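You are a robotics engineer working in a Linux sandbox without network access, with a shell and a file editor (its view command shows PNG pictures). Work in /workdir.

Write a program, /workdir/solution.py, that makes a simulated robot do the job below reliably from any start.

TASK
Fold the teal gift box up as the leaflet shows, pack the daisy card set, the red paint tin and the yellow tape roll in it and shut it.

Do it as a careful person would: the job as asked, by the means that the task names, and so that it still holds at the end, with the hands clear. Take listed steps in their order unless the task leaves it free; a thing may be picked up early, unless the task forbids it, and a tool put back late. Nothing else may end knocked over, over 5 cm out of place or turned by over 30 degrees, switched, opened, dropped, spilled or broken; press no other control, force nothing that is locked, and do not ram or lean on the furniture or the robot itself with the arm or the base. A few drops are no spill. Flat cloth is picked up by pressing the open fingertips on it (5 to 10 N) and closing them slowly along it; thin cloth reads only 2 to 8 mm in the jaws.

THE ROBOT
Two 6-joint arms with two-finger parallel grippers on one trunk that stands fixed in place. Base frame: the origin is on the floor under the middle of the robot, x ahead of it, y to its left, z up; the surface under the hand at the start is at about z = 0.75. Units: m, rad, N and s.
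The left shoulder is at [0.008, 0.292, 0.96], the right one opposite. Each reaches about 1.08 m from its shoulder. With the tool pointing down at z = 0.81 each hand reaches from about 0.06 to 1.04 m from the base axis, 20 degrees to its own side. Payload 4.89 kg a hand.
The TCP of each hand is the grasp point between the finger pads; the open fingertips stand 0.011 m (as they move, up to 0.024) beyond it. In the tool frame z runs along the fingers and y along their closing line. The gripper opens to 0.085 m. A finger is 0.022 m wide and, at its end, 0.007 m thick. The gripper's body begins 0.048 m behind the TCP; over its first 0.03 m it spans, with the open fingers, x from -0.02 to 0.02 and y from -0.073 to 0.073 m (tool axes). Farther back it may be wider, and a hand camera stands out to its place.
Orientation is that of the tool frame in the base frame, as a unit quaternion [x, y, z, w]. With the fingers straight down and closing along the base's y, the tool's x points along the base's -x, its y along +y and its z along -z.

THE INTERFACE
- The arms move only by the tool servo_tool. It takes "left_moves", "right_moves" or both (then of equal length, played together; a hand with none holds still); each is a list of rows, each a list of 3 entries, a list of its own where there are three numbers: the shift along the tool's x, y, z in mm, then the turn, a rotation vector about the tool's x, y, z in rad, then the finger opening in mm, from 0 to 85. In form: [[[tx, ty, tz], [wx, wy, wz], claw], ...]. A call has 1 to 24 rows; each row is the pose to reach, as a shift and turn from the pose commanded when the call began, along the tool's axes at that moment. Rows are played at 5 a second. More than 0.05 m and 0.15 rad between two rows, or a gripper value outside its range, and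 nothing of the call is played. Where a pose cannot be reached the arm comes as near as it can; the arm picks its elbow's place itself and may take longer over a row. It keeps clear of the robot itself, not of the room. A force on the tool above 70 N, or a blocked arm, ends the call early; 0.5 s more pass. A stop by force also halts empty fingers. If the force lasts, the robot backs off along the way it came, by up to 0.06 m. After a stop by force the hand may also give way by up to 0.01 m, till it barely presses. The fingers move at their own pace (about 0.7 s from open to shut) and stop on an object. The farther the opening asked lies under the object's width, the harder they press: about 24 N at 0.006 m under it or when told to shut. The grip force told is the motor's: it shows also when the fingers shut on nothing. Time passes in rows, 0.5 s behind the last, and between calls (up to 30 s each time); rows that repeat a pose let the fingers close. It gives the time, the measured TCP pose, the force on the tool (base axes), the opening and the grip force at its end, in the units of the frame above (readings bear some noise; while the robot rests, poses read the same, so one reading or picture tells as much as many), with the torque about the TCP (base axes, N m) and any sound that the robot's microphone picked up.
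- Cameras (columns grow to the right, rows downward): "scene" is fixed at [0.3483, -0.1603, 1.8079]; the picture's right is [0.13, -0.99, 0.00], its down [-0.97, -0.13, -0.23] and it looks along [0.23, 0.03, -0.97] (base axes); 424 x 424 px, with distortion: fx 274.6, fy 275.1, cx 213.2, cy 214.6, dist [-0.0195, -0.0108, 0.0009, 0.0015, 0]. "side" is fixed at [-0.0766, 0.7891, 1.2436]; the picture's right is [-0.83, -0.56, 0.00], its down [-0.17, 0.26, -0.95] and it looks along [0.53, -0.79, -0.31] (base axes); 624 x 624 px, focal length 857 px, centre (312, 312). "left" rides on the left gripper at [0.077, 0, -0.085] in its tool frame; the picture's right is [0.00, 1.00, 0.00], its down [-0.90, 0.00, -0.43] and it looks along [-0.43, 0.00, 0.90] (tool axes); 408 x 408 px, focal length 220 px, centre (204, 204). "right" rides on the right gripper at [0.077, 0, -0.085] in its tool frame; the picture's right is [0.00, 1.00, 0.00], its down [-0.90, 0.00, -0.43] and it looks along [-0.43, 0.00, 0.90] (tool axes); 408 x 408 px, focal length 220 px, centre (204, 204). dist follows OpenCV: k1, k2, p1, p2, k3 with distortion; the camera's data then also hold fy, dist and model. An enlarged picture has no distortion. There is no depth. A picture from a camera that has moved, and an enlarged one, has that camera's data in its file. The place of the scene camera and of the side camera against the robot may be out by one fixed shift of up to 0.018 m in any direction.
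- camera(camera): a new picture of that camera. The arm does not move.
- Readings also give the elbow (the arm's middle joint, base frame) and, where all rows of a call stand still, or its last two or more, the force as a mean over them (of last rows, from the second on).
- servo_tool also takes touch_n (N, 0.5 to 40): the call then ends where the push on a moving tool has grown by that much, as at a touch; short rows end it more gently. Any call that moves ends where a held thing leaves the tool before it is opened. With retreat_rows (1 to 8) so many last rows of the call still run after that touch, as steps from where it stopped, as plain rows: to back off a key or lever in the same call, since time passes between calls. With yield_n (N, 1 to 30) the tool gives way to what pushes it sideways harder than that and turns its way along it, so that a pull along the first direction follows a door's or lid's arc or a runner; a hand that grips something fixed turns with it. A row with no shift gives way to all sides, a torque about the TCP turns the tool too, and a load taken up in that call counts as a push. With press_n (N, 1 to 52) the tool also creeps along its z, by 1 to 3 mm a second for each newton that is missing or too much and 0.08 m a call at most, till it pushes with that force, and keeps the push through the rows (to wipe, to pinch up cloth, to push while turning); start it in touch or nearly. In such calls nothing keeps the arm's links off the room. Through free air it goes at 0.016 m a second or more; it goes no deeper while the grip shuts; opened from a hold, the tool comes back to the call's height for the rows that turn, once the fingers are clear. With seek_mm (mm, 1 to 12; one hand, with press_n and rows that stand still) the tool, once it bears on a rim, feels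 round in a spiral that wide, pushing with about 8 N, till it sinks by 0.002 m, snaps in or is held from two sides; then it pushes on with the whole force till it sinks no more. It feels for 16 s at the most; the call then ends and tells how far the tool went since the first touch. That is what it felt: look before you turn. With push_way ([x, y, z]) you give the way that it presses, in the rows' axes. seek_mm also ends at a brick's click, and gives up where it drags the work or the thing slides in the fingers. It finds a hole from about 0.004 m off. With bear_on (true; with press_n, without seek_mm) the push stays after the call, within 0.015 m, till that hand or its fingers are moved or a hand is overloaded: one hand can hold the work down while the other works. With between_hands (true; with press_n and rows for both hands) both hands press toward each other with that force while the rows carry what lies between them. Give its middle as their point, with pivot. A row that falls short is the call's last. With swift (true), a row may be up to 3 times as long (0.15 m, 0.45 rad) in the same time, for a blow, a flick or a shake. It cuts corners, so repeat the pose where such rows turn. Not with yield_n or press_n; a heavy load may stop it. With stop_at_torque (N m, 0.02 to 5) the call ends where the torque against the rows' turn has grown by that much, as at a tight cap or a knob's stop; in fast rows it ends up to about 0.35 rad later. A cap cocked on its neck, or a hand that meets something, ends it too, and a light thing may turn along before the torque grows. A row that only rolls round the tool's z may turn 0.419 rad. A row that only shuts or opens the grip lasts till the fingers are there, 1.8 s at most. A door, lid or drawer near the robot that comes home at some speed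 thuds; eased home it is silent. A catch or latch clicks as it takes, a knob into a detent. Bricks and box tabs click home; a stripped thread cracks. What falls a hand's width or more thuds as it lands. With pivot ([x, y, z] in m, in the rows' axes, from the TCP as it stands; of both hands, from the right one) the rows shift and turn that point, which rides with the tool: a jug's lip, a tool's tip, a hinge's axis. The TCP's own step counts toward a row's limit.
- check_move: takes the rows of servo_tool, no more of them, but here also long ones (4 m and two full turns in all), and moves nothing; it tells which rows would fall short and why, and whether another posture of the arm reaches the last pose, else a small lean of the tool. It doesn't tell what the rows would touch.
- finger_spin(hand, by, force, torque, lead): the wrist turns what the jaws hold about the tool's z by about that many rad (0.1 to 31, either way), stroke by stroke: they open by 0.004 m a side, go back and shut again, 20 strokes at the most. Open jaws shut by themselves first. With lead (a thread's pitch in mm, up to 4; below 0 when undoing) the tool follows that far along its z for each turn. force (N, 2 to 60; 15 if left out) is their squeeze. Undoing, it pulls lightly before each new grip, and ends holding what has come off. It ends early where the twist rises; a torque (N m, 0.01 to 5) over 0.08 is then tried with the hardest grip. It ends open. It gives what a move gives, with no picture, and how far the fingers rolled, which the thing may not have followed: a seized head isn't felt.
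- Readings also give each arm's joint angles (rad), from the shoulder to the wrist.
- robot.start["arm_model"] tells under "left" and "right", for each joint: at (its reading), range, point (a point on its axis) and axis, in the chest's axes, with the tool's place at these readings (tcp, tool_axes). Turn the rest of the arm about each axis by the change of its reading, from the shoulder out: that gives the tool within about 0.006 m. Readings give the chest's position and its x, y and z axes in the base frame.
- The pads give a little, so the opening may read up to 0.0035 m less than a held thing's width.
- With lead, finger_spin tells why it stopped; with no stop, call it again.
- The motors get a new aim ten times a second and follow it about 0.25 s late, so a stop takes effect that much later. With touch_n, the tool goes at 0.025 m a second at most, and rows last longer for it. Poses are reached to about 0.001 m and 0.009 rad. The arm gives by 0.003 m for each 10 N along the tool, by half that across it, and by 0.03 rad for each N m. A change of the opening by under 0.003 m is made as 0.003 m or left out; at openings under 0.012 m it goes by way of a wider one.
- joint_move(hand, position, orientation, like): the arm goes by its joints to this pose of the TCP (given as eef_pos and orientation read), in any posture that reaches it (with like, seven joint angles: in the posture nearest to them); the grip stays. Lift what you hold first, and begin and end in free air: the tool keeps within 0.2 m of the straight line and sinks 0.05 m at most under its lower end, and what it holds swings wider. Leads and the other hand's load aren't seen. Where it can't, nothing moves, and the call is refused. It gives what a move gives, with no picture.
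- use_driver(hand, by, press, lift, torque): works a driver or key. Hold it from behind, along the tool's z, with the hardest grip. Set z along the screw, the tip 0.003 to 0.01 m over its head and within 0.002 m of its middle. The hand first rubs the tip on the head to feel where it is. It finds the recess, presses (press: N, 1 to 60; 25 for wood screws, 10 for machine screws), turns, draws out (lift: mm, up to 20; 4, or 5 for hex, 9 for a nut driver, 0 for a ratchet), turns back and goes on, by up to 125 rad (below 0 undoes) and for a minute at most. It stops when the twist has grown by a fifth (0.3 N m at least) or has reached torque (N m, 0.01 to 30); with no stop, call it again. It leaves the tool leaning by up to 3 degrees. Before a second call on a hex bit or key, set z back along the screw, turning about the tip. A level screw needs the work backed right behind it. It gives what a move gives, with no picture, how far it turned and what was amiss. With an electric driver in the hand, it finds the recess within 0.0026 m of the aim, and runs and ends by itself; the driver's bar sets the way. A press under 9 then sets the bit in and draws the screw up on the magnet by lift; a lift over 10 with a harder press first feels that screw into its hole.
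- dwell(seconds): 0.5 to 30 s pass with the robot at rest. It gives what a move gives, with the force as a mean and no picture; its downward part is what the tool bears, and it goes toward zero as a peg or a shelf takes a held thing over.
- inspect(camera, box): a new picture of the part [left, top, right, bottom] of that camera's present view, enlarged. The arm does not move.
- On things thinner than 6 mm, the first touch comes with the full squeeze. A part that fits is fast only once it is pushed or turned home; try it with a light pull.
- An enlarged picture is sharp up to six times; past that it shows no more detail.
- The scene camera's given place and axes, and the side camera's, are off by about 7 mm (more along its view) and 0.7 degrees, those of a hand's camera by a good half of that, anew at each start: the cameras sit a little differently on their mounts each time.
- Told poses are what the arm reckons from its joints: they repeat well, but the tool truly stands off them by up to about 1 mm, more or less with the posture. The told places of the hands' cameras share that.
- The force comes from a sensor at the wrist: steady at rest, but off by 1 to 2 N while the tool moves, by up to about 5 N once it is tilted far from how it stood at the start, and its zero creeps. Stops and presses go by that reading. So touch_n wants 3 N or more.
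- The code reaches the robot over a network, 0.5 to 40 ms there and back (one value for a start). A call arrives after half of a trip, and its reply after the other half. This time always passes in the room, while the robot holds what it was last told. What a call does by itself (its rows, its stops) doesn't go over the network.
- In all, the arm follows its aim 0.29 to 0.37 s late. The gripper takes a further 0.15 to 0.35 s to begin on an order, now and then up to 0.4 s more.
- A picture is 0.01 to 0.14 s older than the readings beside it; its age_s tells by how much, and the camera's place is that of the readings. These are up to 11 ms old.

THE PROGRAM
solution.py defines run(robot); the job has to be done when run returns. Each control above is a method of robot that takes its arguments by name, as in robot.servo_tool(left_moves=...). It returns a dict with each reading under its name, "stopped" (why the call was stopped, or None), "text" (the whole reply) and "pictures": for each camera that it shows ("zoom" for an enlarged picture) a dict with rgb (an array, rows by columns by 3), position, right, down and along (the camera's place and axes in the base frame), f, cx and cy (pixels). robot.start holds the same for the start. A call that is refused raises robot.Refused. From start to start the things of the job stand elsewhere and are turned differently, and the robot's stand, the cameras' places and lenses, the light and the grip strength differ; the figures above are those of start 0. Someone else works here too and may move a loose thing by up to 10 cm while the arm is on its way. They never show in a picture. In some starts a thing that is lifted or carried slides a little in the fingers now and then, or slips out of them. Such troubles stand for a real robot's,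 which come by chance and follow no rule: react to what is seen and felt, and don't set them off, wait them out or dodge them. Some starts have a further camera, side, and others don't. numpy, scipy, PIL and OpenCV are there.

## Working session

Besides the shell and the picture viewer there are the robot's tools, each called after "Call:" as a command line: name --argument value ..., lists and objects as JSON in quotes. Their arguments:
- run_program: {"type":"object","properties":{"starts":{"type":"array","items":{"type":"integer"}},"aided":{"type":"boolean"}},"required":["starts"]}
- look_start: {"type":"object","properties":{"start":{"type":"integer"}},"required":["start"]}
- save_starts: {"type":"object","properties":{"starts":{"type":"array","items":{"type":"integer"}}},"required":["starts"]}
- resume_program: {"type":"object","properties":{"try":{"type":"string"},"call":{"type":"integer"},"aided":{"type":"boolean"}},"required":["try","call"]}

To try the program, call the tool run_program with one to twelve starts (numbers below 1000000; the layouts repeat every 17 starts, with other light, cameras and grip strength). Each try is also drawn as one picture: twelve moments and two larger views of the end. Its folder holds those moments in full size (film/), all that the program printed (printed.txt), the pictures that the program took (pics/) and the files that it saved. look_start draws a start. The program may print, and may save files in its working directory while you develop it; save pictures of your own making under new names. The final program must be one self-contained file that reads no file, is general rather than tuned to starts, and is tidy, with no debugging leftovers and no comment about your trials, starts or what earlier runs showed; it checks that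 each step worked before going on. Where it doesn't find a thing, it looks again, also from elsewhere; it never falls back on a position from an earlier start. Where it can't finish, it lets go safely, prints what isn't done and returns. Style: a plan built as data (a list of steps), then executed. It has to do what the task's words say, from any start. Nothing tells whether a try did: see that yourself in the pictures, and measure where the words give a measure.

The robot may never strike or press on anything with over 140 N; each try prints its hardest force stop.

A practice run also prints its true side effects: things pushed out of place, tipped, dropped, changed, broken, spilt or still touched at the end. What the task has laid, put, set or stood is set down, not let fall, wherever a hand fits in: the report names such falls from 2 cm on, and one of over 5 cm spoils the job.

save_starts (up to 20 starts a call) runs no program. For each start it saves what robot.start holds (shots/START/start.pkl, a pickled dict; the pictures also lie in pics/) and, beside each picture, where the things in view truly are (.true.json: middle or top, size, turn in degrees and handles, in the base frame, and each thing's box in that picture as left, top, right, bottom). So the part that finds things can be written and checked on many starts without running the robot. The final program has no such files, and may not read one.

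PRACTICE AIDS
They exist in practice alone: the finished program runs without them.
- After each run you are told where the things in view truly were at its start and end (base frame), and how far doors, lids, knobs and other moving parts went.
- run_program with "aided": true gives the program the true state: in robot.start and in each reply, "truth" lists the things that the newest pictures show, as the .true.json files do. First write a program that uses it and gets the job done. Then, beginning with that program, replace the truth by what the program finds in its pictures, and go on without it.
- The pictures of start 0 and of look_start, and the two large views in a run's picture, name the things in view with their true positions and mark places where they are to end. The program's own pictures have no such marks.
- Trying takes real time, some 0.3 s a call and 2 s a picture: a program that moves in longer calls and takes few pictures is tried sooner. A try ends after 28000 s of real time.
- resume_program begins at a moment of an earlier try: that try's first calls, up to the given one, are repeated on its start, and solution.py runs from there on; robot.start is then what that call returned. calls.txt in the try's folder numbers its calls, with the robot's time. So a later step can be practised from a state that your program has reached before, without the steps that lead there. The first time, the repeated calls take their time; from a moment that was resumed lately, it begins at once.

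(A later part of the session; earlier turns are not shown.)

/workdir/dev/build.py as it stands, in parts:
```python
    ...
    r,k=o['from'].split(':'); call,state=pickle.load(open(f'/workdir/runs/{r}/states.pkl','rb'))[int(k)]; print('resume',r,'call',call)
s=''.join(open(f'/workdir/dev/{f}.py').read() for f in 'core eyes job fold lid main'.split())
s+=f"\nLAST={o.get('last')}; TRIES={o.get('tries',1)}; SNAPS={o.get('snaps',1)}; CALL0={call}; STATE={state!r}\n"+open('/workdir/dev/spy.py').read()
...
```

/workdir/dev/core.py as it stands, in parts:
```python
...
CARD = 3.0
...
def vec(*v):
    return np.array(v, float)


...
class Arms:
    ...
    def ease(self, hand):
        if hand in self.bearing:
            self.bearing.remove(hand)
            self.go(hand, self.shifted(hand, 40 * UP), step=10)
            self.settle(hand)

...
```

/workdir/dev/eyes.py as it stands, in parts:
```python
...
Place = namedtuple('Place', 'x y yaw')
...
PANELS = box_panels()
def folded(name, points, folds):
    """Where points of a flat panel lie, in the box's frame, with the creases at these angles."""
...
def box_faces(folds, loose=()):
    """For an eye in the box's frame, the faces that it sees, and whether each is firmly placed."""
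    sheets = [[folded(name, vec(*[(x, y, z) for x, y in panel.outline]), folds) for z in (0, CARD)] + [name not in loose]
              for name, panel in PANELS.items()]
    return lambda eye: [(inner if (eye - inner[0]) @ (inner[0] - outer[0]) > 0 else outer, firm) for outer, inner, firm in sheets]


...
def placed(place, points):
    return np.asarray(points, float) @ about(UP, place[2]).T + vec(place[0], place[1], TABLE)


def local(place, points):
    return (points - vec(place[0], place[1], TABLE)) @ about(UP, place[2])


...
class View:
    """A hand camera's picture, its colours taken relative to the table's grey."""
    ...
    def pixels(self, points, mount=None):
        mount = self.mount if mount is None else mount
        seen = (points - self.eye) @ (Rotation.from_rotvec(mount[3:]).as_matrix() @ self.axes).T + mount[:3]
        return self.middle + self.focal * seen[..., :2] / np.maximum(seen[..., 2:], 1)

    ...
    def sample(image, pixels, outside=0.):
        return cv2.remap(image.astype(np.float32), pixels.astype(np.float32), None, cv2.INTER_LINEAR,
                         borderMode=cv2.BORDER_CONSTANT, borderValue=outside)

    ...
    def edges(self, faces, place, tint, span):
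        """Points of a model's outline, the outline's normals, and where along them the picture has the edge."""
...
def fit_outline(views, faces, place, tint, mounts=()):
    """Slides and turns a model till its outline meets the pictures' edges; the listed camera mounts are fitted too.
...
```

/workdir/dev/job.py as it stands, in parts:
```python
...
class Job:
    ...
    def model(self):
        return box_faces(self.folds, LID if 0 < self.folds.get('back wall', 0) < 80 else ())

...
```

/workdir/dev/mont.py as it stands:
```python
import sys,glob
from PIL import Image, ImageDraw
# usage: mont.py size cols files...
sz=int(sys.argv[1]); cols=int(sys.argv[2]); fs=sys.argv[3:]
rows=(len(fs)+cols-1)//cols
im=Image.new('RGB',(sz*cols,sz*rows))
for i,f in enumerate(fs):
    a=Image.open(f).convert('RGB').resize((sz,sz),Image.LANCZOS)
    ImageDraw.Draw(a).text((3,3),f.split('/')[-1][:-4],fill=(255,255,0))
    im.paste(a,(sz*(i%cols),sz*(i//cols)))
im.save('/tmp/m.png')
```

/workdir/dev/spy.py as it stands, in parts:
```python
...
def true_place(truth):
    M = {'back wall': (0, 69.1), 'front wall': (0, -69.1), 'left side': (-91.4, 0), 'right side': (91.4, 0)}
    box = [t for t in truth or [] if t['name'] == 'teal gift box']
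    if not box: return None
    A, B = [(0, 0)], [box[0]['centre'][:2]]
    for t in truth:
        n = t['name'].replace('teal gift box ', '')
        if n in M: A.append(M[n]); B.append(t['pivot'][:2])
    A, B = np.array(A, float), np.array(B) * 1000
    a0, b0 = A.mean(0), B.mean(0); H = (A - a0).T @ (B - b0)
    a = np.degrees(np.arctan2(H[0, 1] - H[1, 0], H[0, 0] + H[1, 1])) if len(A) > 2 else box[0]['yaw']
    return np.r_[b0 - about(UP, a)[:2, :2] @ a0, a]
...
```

```bash
cd /workdir; grep -E '^(25[3-7]) ' runs/045_start6/log.txt | cut -c1-260; grep -E '^(30[0-6]) ' runs/045_start10/log.txt | cut -c1-260; grep -E '^(20[1-4]) ' runs/045_start8/log.txt | cut -c1-260; ls runs/045_start6/film runs/045_start6/pics | tr '\n' ' '; grep -n -A22 'def raise_back' dev/e2*.py | head -5; ls runs/035*/
```

```text
253 servo_tool t=474.8 [495.3 414.8 977. ] F[-0.6 -0.4  0.8] w0.0 q[-0.29, -0.099, 0.0, 2.105, 2.016, 1.592, -0.283] | [576.2 -62.5 999.8] F[-0.7 -0.3 -0.8] w85.3 q[0.382, 0.332, 0.0, 1.553, 1.888, 1.55, -1.169]
254 servo_tool t=475.6 [495.3 414.8 977. ] F[-0.6 -0.3  0.8] w0.0 q[-0.29, -0.099, 0.0, 2.105, 2.016, 1.592, -0.283] | [576.3 -62.5 999.8] F[-0.5 -0.5 -0.9] w85.3 q[0.382, 0.332, 0.0, 1.552, 1.888, 1.55, -1.169]
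256 servo_tool t=479.8 [565.1 336.5 776.6] F[1.2 1.4 4.7] w52.0 q[-0.431, 0.508, 0.0, 2.138, 2.302, 0.885, -0.52] | [579.7 -28.1 794.1] F[-0.6 -0.3 -0.5] w36.4 q[0.431, 0.627, 0.0, 1.698, 2.332, 1.552, 0.417]
257 servo_tool t=480.9 [565.  336.6 776.7] F[1.7 1.3 4.1] w52.0 q[-0.433, 0.508, 0.0, 2.138, 2.299, 0.881, -0.525] | [579.8 -28.  794.1] F[-0.6 -0.6 -0.3] w36.4 q[0.431, 0.627, 0.0, 1.698, 2.332, 1.552, 0.417]
300 servo_tool t=544.5 [495.1 415.7 976.2] F[ 1.  -1.3  0. ] w0.0 q[-0.291, -0.099, 0.0, 2.107, 2.016, 1.59, -0.29] | [570.2 -72.3 999.7] F[ 0.5  0.5 -0.5] w85.1 q[0.368, 0.305, 0.0, 1.588, 1.899, 1.541, -1.183]
302 servo_tool t=548.4 [587.7 327.9 775.9] F[-2.4  8.2 23.8] w51.9 q[-0.382, 0.553, 0.0, 2.028, 2.211, 0.909, -0.571] | [566.5 -36.  792. ] F[ 0.1  0.2 -0.2] w36.3 q[0.426, 0.604, 0.0, 1.751, 2.36, 1.545, 0.506]
303 servo_tool t=550.6 [587.7 327.7 775.6] F[-0.7  7.7 21.6] w51.9 q[-0.38, 0.55, 0.0, 2.032, 2.22, 0.915, -0.564] | [566.2 -36.2 792.1] F[ 0.6  0.1 -0.1] w9.7 q[0.426, 0.604, 0.0, 1.752, 2.36, 1.546, 0.508]
304 servo_tool t=552.0 [587.7 327.7 775.6] F[-1.2  8.  22.6] w51.9 q[-0.38, 0.552, 0.0, 2.032, 2.218, 0.915, -0.564] | [565.7 -41.  792.7] F[ 0.  -0.1 -0.7] w9.7 q[0.377, 0.578, 0.0, 1.826, 2.464, 1.438, 0.461]
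305 servo_tool t=553.0 [588.1 318.6 777.1] F[-1.1 -4.7  6.5] w63.1 q[-0.363, 0.548, 0.0, 2.033, 2.231, 0.913, -0.543] | [565.7 -41.5 792.5] F[ 0.1 -0.3 -1.2] w9.7 q[0.375, 0.578, 0.0, 1.827, 2.464, 1.436, 0.459]
306 servo_tool t=554.3 [588.7 320.6 775.6] F[-0.4  1.5  2.8] w52.8 q[-0.365, 0.552, 0.0, 2.032, 2.231, 0.915, -0.546] | [565.9 -41.  792.4] F[ 0.  -0.2 -0.8] w9.7 q[0.377, 0.578, 0.0, 1.826, 2.464, 1.438, 0.459]
201 servo_tool t=390.3 [496.4 417.5 967.1] F[ 0.4 -0.5  0.2] w0.0 q[-0.295, -0.086, 0.0, 2.121, 2.047, 1.59, -0.297] | [ 579.4  -66.8 1001.3] F[ 0.5  0.4 -0.8] w85.2 q[0.367, 0.316, 0.0, 1.576, 1.923, 1.531, -1.182]
203 servo_tool t=395.0 [660.2 396.5 785.8] F[-2.5  1.9  5.2] w50.7 q[-0.428, 0.696, 0.0, 1.658, 1.833, 0.976, -0.791] | [597.8  40.2 823. ] F[ 1.   0.2 -0.4] w36.0 q[0.506, 0.679, 0.0, 1.515, 2.229, 1.539, 0.726]
204 servo_tool t=396.1 [660.1 396.4 786. ] F[-0.6 -0.8  1.5] w50.4 q[-0.428, 0.696, 0.0, 1.658, 1.831, 0.974, -0.792] | [597.7  40.  822.9] F[ 0.5 -0.1 -0.3] w36.0 q[0.506, 0.681, 0.0, 1.515, 2.229, 1.539, 0.726]
runs/045_start6/film: 00_0s.png 01_26s.png 02_52s.png 03_75s.png 04_101s.png 05_129s.png 06_166s.png 07_208s.png 08_259s.png 09_326s.png 10_405s.png 11_491s.png  runs/045_start6/pics: 000_left.json 000_left.png 000_right.json 000_right.png 000_scene.json 000_scene.png 000_side.json 000_side.png 003_zoom.json 003_zoom.png 006_zoom.json 006_zoom.png 011_zoom.json 011_zoom.png 028_zoom.json 028_zoom.png 040_zoom.json 040_zoom.png 042_zoom.json 042_zoom.png 046_zoom.json 046_zoom.png 048_zoom.json 048_zoom.png 053_zoom.json 053_zoom.png 069_zoom.json 069_zoom.png 084_zoom.json 084_zoom.png 087_zoom.json 087_zoom.png 090_zoom.json 090_zoom.png 092_zoom.json 092_zoom.png 105_zoom.json 105_zoom.png 116_zoom.json 116_zoom.png 127_zoom.json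 127_zoom.png 130_zoom.json 130_zoom.png 133_zoom.json 133_zoom.png 136_zoom.json 136_zoom.png 138_zoom.json 138_zoom.png 143_zoom.json 143_zoom.png 147_zoom.json 147_zoom.png 151_zoom.json 151_zoom.png 155_zoom.json 155_zoom.png 160_zoom.json 160_zoom.png 163_zoom.json 163_zoom.png 168_zoom.json 168_zoom.png 176_zoom.json 176_zoom.png 188_zoom.json 188_zoom.png 201_zoom.json 201_zoom.png 208_zoom.json 208_zoom.png 217_zoom.json 217_zoom.png 220_zoom.json 220_zoom.png 230_zoom.json 230_zoom.png 239_zoom.json 239_zoom.png 247_zoom.json 247_zoom.png 283_zoom.json 283_zoom.png 289_zoom.json 289_zoom.png 291_zoom.json 291_zoom.png 298_zoom.json 298_zoom.png 306_zoom.json 306_zoom.png calls.txt
film
film.png
log.txt
pics
printed.txt
solution.py
```

```bash
cd /workdir; ls -d runs/03[4-7]*; grep -n -A26 'def raise_back' runs/035*/solution.py | cut -c1-200; grep -n -A8 'def scoop' runs/035*/solution.py | cut -c1-200; grep -n -A4 'def reach\|def tip_pose' runs/035*/solution.py; cat runs/035*/printed.txt | head -20 | cut -c1-200
```

```text
runs/034_start0
runs/034_start13
runs/034_start15
runs/034_start4
runs/035_start9
runs/036_start9
runs/037_start9
418:    def raise_back(self, look):
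419-        A = self.arms
420-        def pinch(tilt, grip):
421-            T = about(UP, self.yaw) @ about((1, 0, 0), tilt)
422-            return tip_pose(self.at(0, -70.6) + T @ vec(0, 5, 18), T @ attitude(180), grip)
423-        scoop = lambda r, a: self.scoop_pose((0, 69.1), 90, 180, r, a, min(45, 90 - a), 50)
424-        A.fly({'right': pinch(0, 36), 'left': scoop(225, 0)}, 850)
425-        A.grip('right', 0)
426-        A.go('right', pinch(7, 0), turn=3, hold=1); look('tilted')
427-        A.go('left', scoop(178, 0), step=15)
428-        A.go('right', [pinch(1, 0), pinch(1, 36)], turn=3, hold=3)
429-        self.hold('right', 0, 10); look('held')
430-        A.go('left', [scoop(176 - a / 5, a) for a in np.linspace(5, 98, 14)], hold=1); look('up %s' % A.force('left'))
431-        A.go('left', [scoop(160, a) for a in np.linspace(90, 40, 6)] + [scoop(230, 40)]); look('rest')
432-
433-    def lid_flap(self, side):
434-        """Crease, its axis and the way out from it for a wing (side -1 or 1) or the flap (0), and how the hand comes at it."""
435-        if side:
436-            return vec(87 * side, 135, 0), vec(0, -side, 0), vec(side, 0, 0), about(UP, -35 * side) @ attitude(180, 90, 90)
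437-        return vec(0, 167, 0), vec(1, 0, 0), vec(0, 1, 0), attitude(180, 90, 90)
438-
439-    def bend(self, side, look):
440-        A = self.arms
441-        root, axis, out, R = self.lid_flap(side)
442-        r, angle, sink = (18, 128, 0) if side else (5, 112, 22)
443-        def pose(a, grip, back=0.):
444-            T = about(axis, a)
324:    def scoop_pose(self, hinge, out, camera, r, a, lean=None, grip=40.):
325-        u = heading(self.yaw + out)
326-        R = attitude(self.yaw + camera, np.clip((180 - a) / 2, 8, 40) if lean is None else lean, self.yaw + out)
327-        p = self.at(*hinge, CARD / 2) + (r * cos(a) + CARD / 2 * sin(a)) * u + (r * sin(a) - CARD / 2 * cos(a)) * UP
328-        p[2] = max(p[2], self.centre[2] + 4.5 * (a < 90))
329-        return tip_pose(p, R, grip, grip / 2 * np.sign(R[:, 1] @ u))
330-
331-    def fold(self, hand, hinge, out, length, camera, angle):
332-        A = self.arms
44:def reach(grip):
45-    """How far the fingertips stand beyond the TCP at this opening."""
46-    return np.sqrt(57.15 ** 2 - (grip / 2 - 6.2) ** 2) - 32.9
47-
48-
--
54:def tip_pose(point, R, grip=0., across=0.):
55-    """The pose that puts the fingertips' line, `across` mm along the closing line, at a point."""
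56-    return Pose(point - R @ vec(0, across, reach(grip)), R, grip)
57-
58-
[559.6  46.4 750. ] -2.1429869768057963
[6] tilted: box[0.559, 0.046, 0.761] -2.0 t7
[13] held: BW=3 L=3 box[0.56, 0.045, 0.751] -2.0 t0
[15] up [-0.6  1.4  0.4]: BW=89 L=10 LF=2 box[0.56, 0.045, 0.751] -2.0 t0
[17] rest: BW=40 LF=2 box[0.56, 0.045, 0.751] -2.0 t0
   [18] TEXT left hand out of reach, approached as far as the arm can: row 9 (row 9: the arm would meet the robot's body; short by 0.029 m and 0.0 rad)
[21] pinch 0.0: BW=40 LF=2 box[0.56, 0.044, 0.751] -2.0 t0
[23] bent [-0.4  0.   1.1]: BW=40 LF=1 box[0.56, 0.044, 0.751] -2.0 t0
[27] rest: BW=40 LF=1 box[0.56, 0.044, 0.751] -2.0 t0
[30] set: BW=40 LF=1 box[0.56, 0.044, 0.751] -2.0 t0
[32] 100: BW=40 LF=1 box[0.559, 0.044, 0.751] -2.0 t0
[34] shut 0.0: BW=40 LF=1 box[0.559, 0.044, 0.751] -2.0 t0
[36] rest: BW=40 LF=1 box[0.559, 0.044, 0.751] -2.0 t0
[40] pinch 0.0: BW=40 LF=1 box[0.559, 0.044, 0.751] -2.0 t0
[42] bent [ 0.4 -0.4 -0.6]: BW=40 LF=1 box[0.559, 0.044, 0.751] -2.0 t0
[46] rest: BW=40 LF=1 box[0.559, 0.044, 0.751] -2.0 t0
[49] set: BW=40 LF=1 box[0.559, 0.044, 0.751] -2.0 t0
[51] 100: BW=40 LF=1 box[0.559, 0.044, 0.751] -2.0 t0
[53] shut 0.0: BW=40 LF=1 box[0.559, 0.044, 0.751] -2.0 t0
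[55] rest: BW=40 LF=1 box[0.559, 0.044, 0.751] -2.0 t0
```

```bash
cd /workdir
cd runs; python3 ../dev/mont.py 480 3 045_start6/pics/{151,168,201,247,283,298}_zoom.png 2>&1 | tail -1; ls 045_start6/pics | grep png | tail -14 | tr '\n' ' '
```

```text
176_zoom.png 188_zoom.png 201_zoom.png 208_zoom.png 217_zoom.png 220_zoom.png 230_zoom.png 239_zoom.png 247_zoom.png 283_zoom.png 289_zoom.png 291_zoom.png 298_zoom.png 306_zoom.png 
```

View /tmp/m.png

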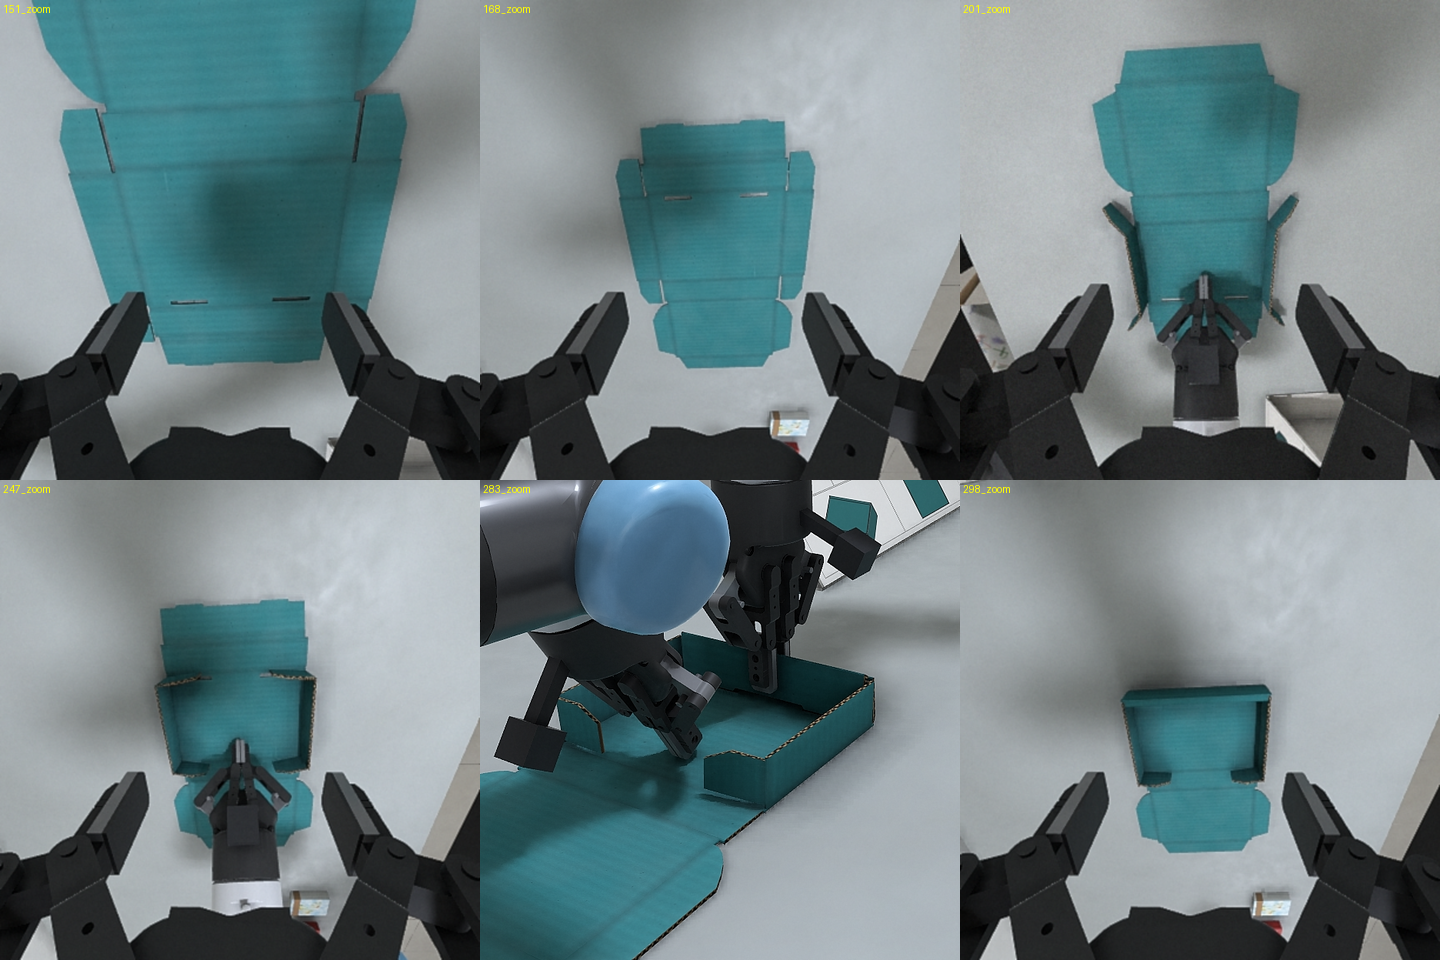

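```bash
cd /workdir; cat > dev/t3.py <<'E'
import sys,pickle,glob
exec(''.join(open(f'/workdir/dev/{f}.py').read() for f in 'core eyes'.split()))
np.set_printoptions(precision=2,suppress=True,linewidth=200)
def ear(view,box,folds,name):
    o=vec(*[(x,y,CARD/2) for x,y in PANELS[name].outline])
    edge=np.r_[np.linspace(o[1],o[2],8)[3:],np.linspace(o[2],o[3],6)[1:]]
    angles=np.arange(40,135,3)
    px=np.array([view.pixels(placed(box,folded(name,edge,{**folds,name:a}))) for a in angles])
    r,g,b=cv2.split(view.colour)
    sc=np.median(view.sample(r/g,px),axis=1)
    return int(angles[sc.argmax()]), round(float(sc.max()),2), round(float(np.median(sc)),2)
for d in sorted(glob.glob('runs/045*')):
    V=pickle.load(open(d+'/views.pkl','rb'))
    for v in V:
        f=v['folds']
        if 'right side' not in f: continue
        view=View(v['pic'],v['mount']); box,sh=fit_outline([view],box_faces(f),Place(*v['box']),'teal')
        T={t['name'].replace('teal gift box ',''):t.get('now') for t in v['truth']}
        print(d[-3:],v['n'],v['cam'][0],v['pic']['rgb'].shape[0],[(T.get(n),)+ear(view,box,f,n) for n in PANELS if 'ear' in n])
E
python3 dev/t3.py | cut -c1-170
```

```text
t10 166 l 408 [(-38.4, 61, 0.98, 0.94), (-38.4, 73, 0.52, 0.45), (-38.2, 64, 0.52, 0.48), (-38.2, 46, 0.51, 0.48)]
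t10 171 l 408 [(-38.4, 70, 0.99, 0.97), (-38.4, 46, 0.53, 0.45), (-38.2, 64, 0.53, 0.48), (-38.2, 43, 0.51, 0.49)]
t10 173 r 408 [(-38.4, 49, 0.45, 0.42), (-38.4, 133, 0.77, 0.53), (-38.2, 127, 0.49, 0.47), (-38.2, 133, 0.78, 0.53)]
t10 177 l 408 [(-38.4, 127, 0.59, 0.53), (-38.4, 124, 0.54, 0.53), (None, 40, 0.68, 0.55), (-38.2, 52, 0.54, 0.5)]
t10 181 r 408 [(-38.4, 82, 0.55, 0.51), (-38.4, 40, 0.65, 0.53), (-38.2, 82, 0.57, 0.49), (-38.2, 40, 0.58, 0.53)]
t10 188 l 408 [(-38.4, 40, 0.75, 0.54), (-38.4, 130, 0.53, 0.53), (-38.2, 40, 0.88, 0.55), (-38.2, 61, 0.53, 0.5)]
t10 196 l 408 [(-38.4, 40, 0.75, 0.54), (85.0, 85, 0.97, 0.52), (-38.2, 40, 0.88, 0.54), (-38.2, 58, 0.53, 0.49)]
t10 203 l 408 [(-38.4, 40, 0.75, 0.54), (85.0, 85, 0.97, 0.53), (-38.2, 40, 0.88, 0.54), (86.8, 88, 0.94, 0.5)]
t10 206 l 408 [(-38.4, 40, 0.75, 0.55), (85.0, 85, 0.98, 0.54), (-38.2, 40, 0.88, 0.55), (86.8, 88, 0.94, 0.51)]
t10 215 r 408 [(-38.4, 79, 0.54, 0.52), (85.0, 85, 0.77, 0.59), (None, 82, 0.56, 0.5), (86.7, 85, 0.85, 0.54)]
t10 222 r 408 [(82.8, 82, 0.99, 0.52), (85.0, 85, 0.81, 0.58), (None, 82, 0.55, 0.49), (86.7, 85, 0.84, 0.53)]
t10 229 r 408 [(82.8, 82, 0.98, 0.52), (84.9, 85, 0.81, 0.58), (81.6, 82, 1.04, 0.48), (86.7, 85, 0.85, 0.53)]
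t10 301 r 408 [(89.5, 43, 0.99, 0.49), (84.9, 88, 0.85, 0.54), (89.5, 40, 0.97, 0.5), (86.7, 91, 0.86, 0.53)]
rt6 166 l 408 [(-38.5, 40, 0.92, 0.56), (-38.5, 67, 0.53, 0.53), (-38.6, 40, 0.81, 0.55), (-38.6, 40, 0.55, 0.5)]
rt6 173 l 408 [(-38.5, 40, 0.92, 0.56), (82.1, 82, 0.96, 0.53), (-38.6, 40, 0.78, 0.54), (-38.6, 52, 0.54, 0.5)]
rt6 181 l 408 [(-38.5, 40, 0.92, 0.56), (82.1, 82, 0.99, 0.53), (-38.6, 40, 0.8, 0.55), (83.6, 85, 0.99, 0.51)]
rt6 184 l 408 [(-38.5, 40, 0.91, 0.56), (82.1, 82, 0.99, 0.54), (-38.6, 40, 0.82, 0.55), (83.6, 85, 0.98, 0.51)]
rt6 193 r 408 [(-38.5, 82, 0.59, 0.5), (82.1, 85, 0.77, 0.55), (None, 79, 0.54, 0.5), (83.6, 85, 0.84, 0.54)]
rt6 201 r 408 [(84.2, 85, 0.97, 0.52), (82.1, 82, 0.81, 0.54), (None, 79, 0.55, 0.51), (83.6, 85, 0.84, 0.55)]
rt6 208 r 408 [(84.2, 85, 0.97, 0.51), (82.1, 82, 0.82, 0.55), (82.6, 85, 1.0, 0.5), (83.6, 82, 0.84, 0.55)]
rt6 255 r 408 [(89.5, 40, 0.99, 0.48), (82.1, 85, 0.83, 0.52), (89.5, 40, 0.99, 0.5), (83.5, 85, 0.84, 0.53)]
rt7 140 l 408 [(-38.4, 40, 0.79, 0.55), (-38.5, 118, 0.54, 0.53), (-38.2, 40, 0.9, 0.57), (-38.2, 52, 0.55, 0.51)]
rt7 147 l 408 [(-38.4, 40, 0.79, 0.55), (85.4, 85, 0.97, 0.54), (-38.2, 40, 0.92, 0.57), (-38.2, 52, 0.55, 0.51)]
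rt7 155 l 408 [(-38.4, 40, 0.79, 0.55), (85.4, 85, 0.96, 0.54), (-38.2, 40, 0.91, 0.58), (84.2, 85, 0.98, 0.51)]
rt7 158 l 408 [(-38.4, 40, 0.79, 0.56), (85.4, 85, 0.95, 0.55), (-38.2, 40, 0.91, 0.58), (84.2, 85, 0.97, 0.52)]
rt7 167 r 408 [(-38.4, 79, 0.54, 0.5), (85.4, 85, 0.81, 0.54), (None, 82, 0.58, 0.49), (84.2, 82, 0.84, 0.53)]
rt7 174 r 408 [(83.7, 85, 0.96, 0.52), (85.4, 85, 0.83, 0.54), (None, 82, 0.57, 0.49), (84.2, 85, 0.87, 0.53)]
rt7 181 r 408 [(83.7, 85, 0.97, 0.52), (85.4, 88, 0.76, 0.54), (83.3, 85, 1.01, 0.48), (84.2, 85, 0.88, 0.53)]
rt8 113 l 408 [(-38.7, 52, 1.0, 0.95), (-38.7, 55, 0.51, 0.44), (-37.9, 70, 0.51, 0.48), (-37.9, 40, 0.51, 0.49)]
rt8 120 l 408 [(-38.7, 40, 0.75, 0.55), (83.3, 85, 0.94, 0.54), (-37.9, 40, 0.95, 0.55), (-37.9, 58, 0.54, 0.51)]
rt8 128 l 408 [(-38.6, 40, 0.76, 0.55), (83.3, 82, 0.96, 0.54), (-37.9, 40, 0.94, 0.56), (82.1, 82, 0.98, 0.51)]
rt8 131 l 408 [(-38.6, 40, 0.76, 0.55), (83.3, 82, 0.93, 0.54), (-37.9, 40, 0.93, 0.55), (82.1, 82, 0.96, 0.51)]
rt8 140 r 408 [(-38.6, 82, 0.54, 0.52), (83.3, 85, 0.75, 0.58), (None, 82, 0.54, 0.49), (82.1, 79, 0.9, 0.54)]
rt8 148 r 408 [(84.3, 85, 0.99, 0.53), (83.3, 85, 0.78, 0.58), (None, 82, 0.54, 0.49), (82.1, 79, 0.86, 0.53)]
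rt8 155 r 408 [(84.3, 85, 0.97, 0.54), (83.3, 85, 0.85, 0.59), (84.5, 85, 0.98, 0.49), (82.1, 79, 0.87, 0.54)]
rt8 202 r 408 [(83.8, 40, 0.78, 0.54), (82.9, 115, 0.55, 0.54), (84.0, 118, 0.78, 0.54), (None, 40, 0.66, 0.5)]
```

```bash
cd /workdir; sed -n '/STEP 5/,/STEP 7/p' runs/045_start10/notes.txt | cut -c1-150; sed -n '/STEP 5/,/STEP 6/p' runs/045_start8/notes.txt | cut -c1-150
cat > dev/ov.py <<'E'
# usage: ov.py RUN n1 n2 ... : overlays of the model on saved hand pictures
import sys,pickle
exec(''.join(open(f'/workdir/dev/{f}.py').read() for f in 'core eyes job'.split()))
tiles=[]
for a in sys.argv[1:]:
    if 'start' in a: V={v['n']:v for v in pickle.load(open(f'/workdir/runs/{a}/views.pkl','rb'))}; continue
    v=V[int(a)]; view=View(v['pic'],v['mount']); J=Job.__new__(Job); J.folds=v['folds']
    box,sh=fit_outline([view],J.model(),Place(*v['box']),'teal'); im=cv2.resize(v['pic']['rgb'][...,::-1].copy(),None,fx=2,fy=2)
    for face,firm in J.model()(local(box,view.eye)): cv2.polylines(im,[np.int32(view.pixels(placed(box,face))*2+.5)],True,(0,255,255) if firm else (255,0,255),1)
    for p in view.edges(J.model(),box,'teal',3)[2]: cv2.circle(im,tuple(np.int32(p*2+.5)),1,(0,0,255),-1)
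    c=np.int32(np.clip(view.pixels(placed(box,(0,40,20)))*2,260,556)); im=im[c[1]-260:c[1]+260,c[0]-260:c[0]+260].copy()
    cv2.putText(im,f'{a} {sh:.2f}',(5,20),0,.6,(0,0,255),2); tiles.append(im)
tiles+=[tiles[0]*0]*(-len(tiles)%3 if len(tiles)>3 else 0)
cv2.imwrite('/tmp/m.png',np.vstack([np.hstack(tiles[i:i+3]) for i in range(0,len(tiles),3)]))
E
python3 dev/ov.py 045_start10 166 188 045_start8 113
```

```text
[155 280s] STEP 5 fold up the right side
[159 288s]    bite 0.3 13.9 
[162 297s]    folded [11.2  1.4 21.4] 
[164 302s]    TEXT left hand out of reach, approached as far as the arm can: row 4 (row 4: joint 3 at its end (1 is at the shoulder); short by 0.012 m
[166 303s]    share left 44 
[166 303s]    share left 13 
[169 307s]    TEXT left hand out of reach, approached as far as the arm can: row 1 (row 1: joint 3 at its end (1 is at the shoulder); short by 0.01 m 
[177 317s]    share left 76 
[177 317s]    located [569.9  39.2  -2.1] LBE=-38 LFE=-38 LS=84 RBE=-38 RS=85 err[-0.1 -0.2  0.2] 
[177 317s] STEP 6 fold in the left back ear
[181 325s]    share right 75 
[181 325s]    located [570.3  38.3  -2.1] LBE=-38 LFE=-38 LS=84 RBE=-38 RFE=-38 RS=85 err[ 0.3 -1.1  0.2] 
[188 338s]    share left 62 
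[188 338s]    located [570.1  39.4  -2.1] LBE=-38 LFE=-38 LS=84 RBE=-38 RFE=-38 RS=85 err[-0.3 -0.4  0. ] 
[191 346s]    TEXT stopped in row 23 (left hand): the held thing left the tool; the commanded pose is now the measured one
[192 348s]    ear [-1.8 -1.7 -0.2] 17.2 1.6 
[196 353s]    share left 67 
[196 353s]    located [569.5  39.   -2.2] LBE=85 LFE=-38 LS=82 RBE=-38 RFE=-38 RS=85 err[-0.9 -0.4 -0.1] 
[196 353s] STEP 7 fold in the right back ear
[102 198s] STEP 5 fold up the right side
[106 205s]    bite 3.5 9.6 
[109 214s]    folded [ 9.4  0.5 20.5] 
[111 219s]    TEXT left hand out of reach, approached as far as the arm can: row 4 (row 4: joint 3 at its end (1 is at the shoulder); short by 0.023 m
[113 221s]    share left 46 
[113 221s]    located [576.9  45.7  -3.4] LBE=-39 LFE=-39 LS=85 RBE=-38 RFE=-38 RS=85 err[-1.3 -1.3  0.3] 
[113 221s] STEP 6 fold in the left back ear
```

View /tmp/m.png

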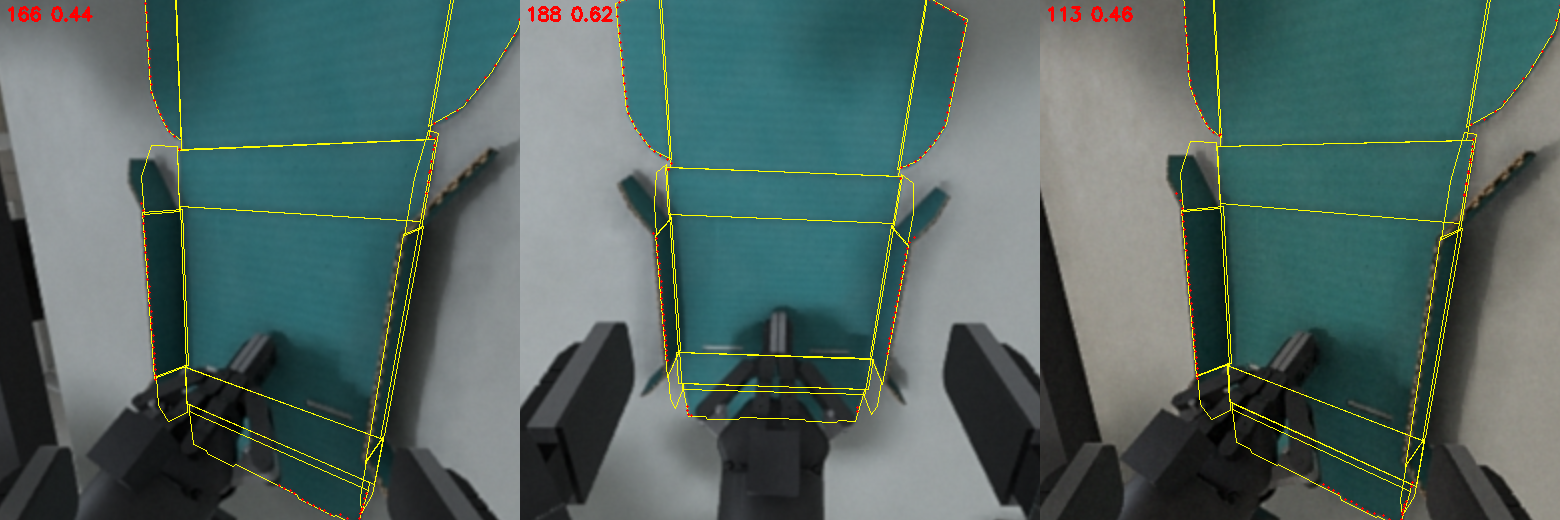

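```bash
cd /workdir; grep -E '^(16[2-5]) ' runs/045_start10/log.txt | cut -c1-130; grep -h 'out of reach' runs/035*/printed.txt runs/036*/printed.txt | cut -c1-250 | head -3; sed -n 1,46p dev/dry.py | cut -c1-220
```

```text
162 servo_tool t=296.9 [619.1  58.2 785. ] F[11.2  1.4 21.4] w44.0 q[0.358, 0.702, 0.0, 1.56, 2.157, 1.536, -1.255] | [571.1   6.9
163 servo_tool t=300.2 [691.7  54.8 825.3] F[-1.3 -1.5 -1.4] w40.5 q[0.286, 1.192, 0.0, 0.492, 0.993, 1.414, -1.382] | [571.1   6.
164 servo_tool t=301.7 [690.9  55.4 946.3] F[-0.5 -2.  -1. ] w40.5 q[0.284, 1.271, 0.0, 0.019, 0.604, 1.414, -1.382] | [571.1   6.
165 servo_tool t=303.1 [691.   55.3 945.7] F[-0.5 -2.  -1.1] w85.1 q[0.286, 1.262, 0.0, 0.038, 0.616, 1.414, -1.381] | [571.1   6.
   [18] TEXT left hand out of reach, approached as far as the arm can: row 9 (row 9: the arm would meet the robot's body; short by 0.029 m and 0.0 rad)
# offline dry run: fake robot with IK; usage: python3 dev/dry.py 'code using J'
import sys,pickle,numpy as np
from scipy.spatial.transform import Rotation as Ro
S=pickle.load(open('/workdir/shots/9/start.pkl','rb'))
def fk(h,q):
    m=S['arm_model'][h]; R=np.eye(3); t=np.zeros(3); P=[];Ax=[]
    for i in range(7):
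        a=R@np.array(m['axis'][i]); p=R@np.array(m['point'][i])+t; P.append(p); Ax.append(a)
        r=Ro.from_rotvec(a*(q[i]-m['at'][i])).as_matrix(); R=r@R; t=r@(t-p)+p
    return R@np.array(m['tcp'])+t+[0,0,.96], R@np.array(m['tool_axes']).T, np.array(P)+[0,0,.96], np.array(Ax)
def ik(h,q,p,R):
    q=np.array(q,float)
    for it in range(30):
        p0,R0,P,Ax=fk(h,q); e=np.r_[p-p0,Ro.from_matrix(R@R0.T).as_rotvec()]
        if np.abs(e).max()<1e-4: break
        Jc=np.r_[np.cross(Ax,p0-P).T,Ax.T]; dq=Jc.T@np.linalg.solve(Jc@Jc.T+1e-5*np.eye(6),e); q+=dq*min(1,.3/np.abs(dq).max())
    return q,np.abs(e).max()
class Fake:
    Refused=Exception
    def __init__(s):
        s.start=dict(S); s.now=dict(S); s.q={h:np.array(S[h+'_joint angles']) for h in('left','right')}; s.reset(); s.t=0
    def reset(s): s.tr={h:[] for h in s.q}
    def report(s,tag):
        for h,t in s.tr.items():
            if t:
                t=np.array(t); print(f'{tag:10s}{h:6s} t={s.t:.0f} q2>{t[:,1].min():.2f} q4 {t[:,3].min():.2f}..{t[:,3].max():.2f} q5 {t[:,4].min():.2f}..{t[:,4].max():.2f} q6 {t[:,5].min():.2f}..{t[:,5].max():.2f} q7 {t
        s.reset()
    def servo_tool(s,**kw):
        n=dict(s.now); n['stopped']=None; n['text']='click'
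        for h in s.q:
            rows=kw.get(h+'_moves')
            if not rows: continue
            p0=np.array(s.now[h+'_eef_pos']); R0=Ro.from_quat(s.now[h+'_orientation']).as_matrix()
            for sh,w,g in rows:
                p=p0+R0@np.array(sh)/1000; R=R0@Ro.from_rotvec(w).as_matrix()
                s.q[h],e=ik(h,s.q[h],p,R); P=fk(h,s.q[h])[2][4:]
                o='left' if h=='right' else 'right'; po,_,Po,_=fk(o,s.q[o]); Po=np.r_[Po[4:],[(Po[6]+po)/2]]
                gap=np.linalg.norm(np.r_[P,[(P[2]+p)/2]][:,None]-Po[None],axis=2).min()
                s.tr[h].append(np.r_[s.q[h],e,P[:,0].max(),P[:,1].min(),P[:,2].min(),gap])
            n[h+'_eef_pos']=p; n[h+'_orientation']=Ro.from_matrix(R).as_quat(); n[h+'_gripper_width']=g/1000; n[h+'_joint angles']=s.q[h]
        s.t+=.5+.2*max(len(kw.get(h+'_moves',[])) for h in s.q)
        if 'touch_n' in kw: n['stopped']='touch in row %d'%len(kw.get('left_moves') or kw.get('right_moves'))
        s.now=n; return n
src=open('/workdir/solution.py').read(); exec(src)
F=Fake(); J=Job(F); A=J.arms; look=lambda *a:None
exec(sys.argv[1])
```

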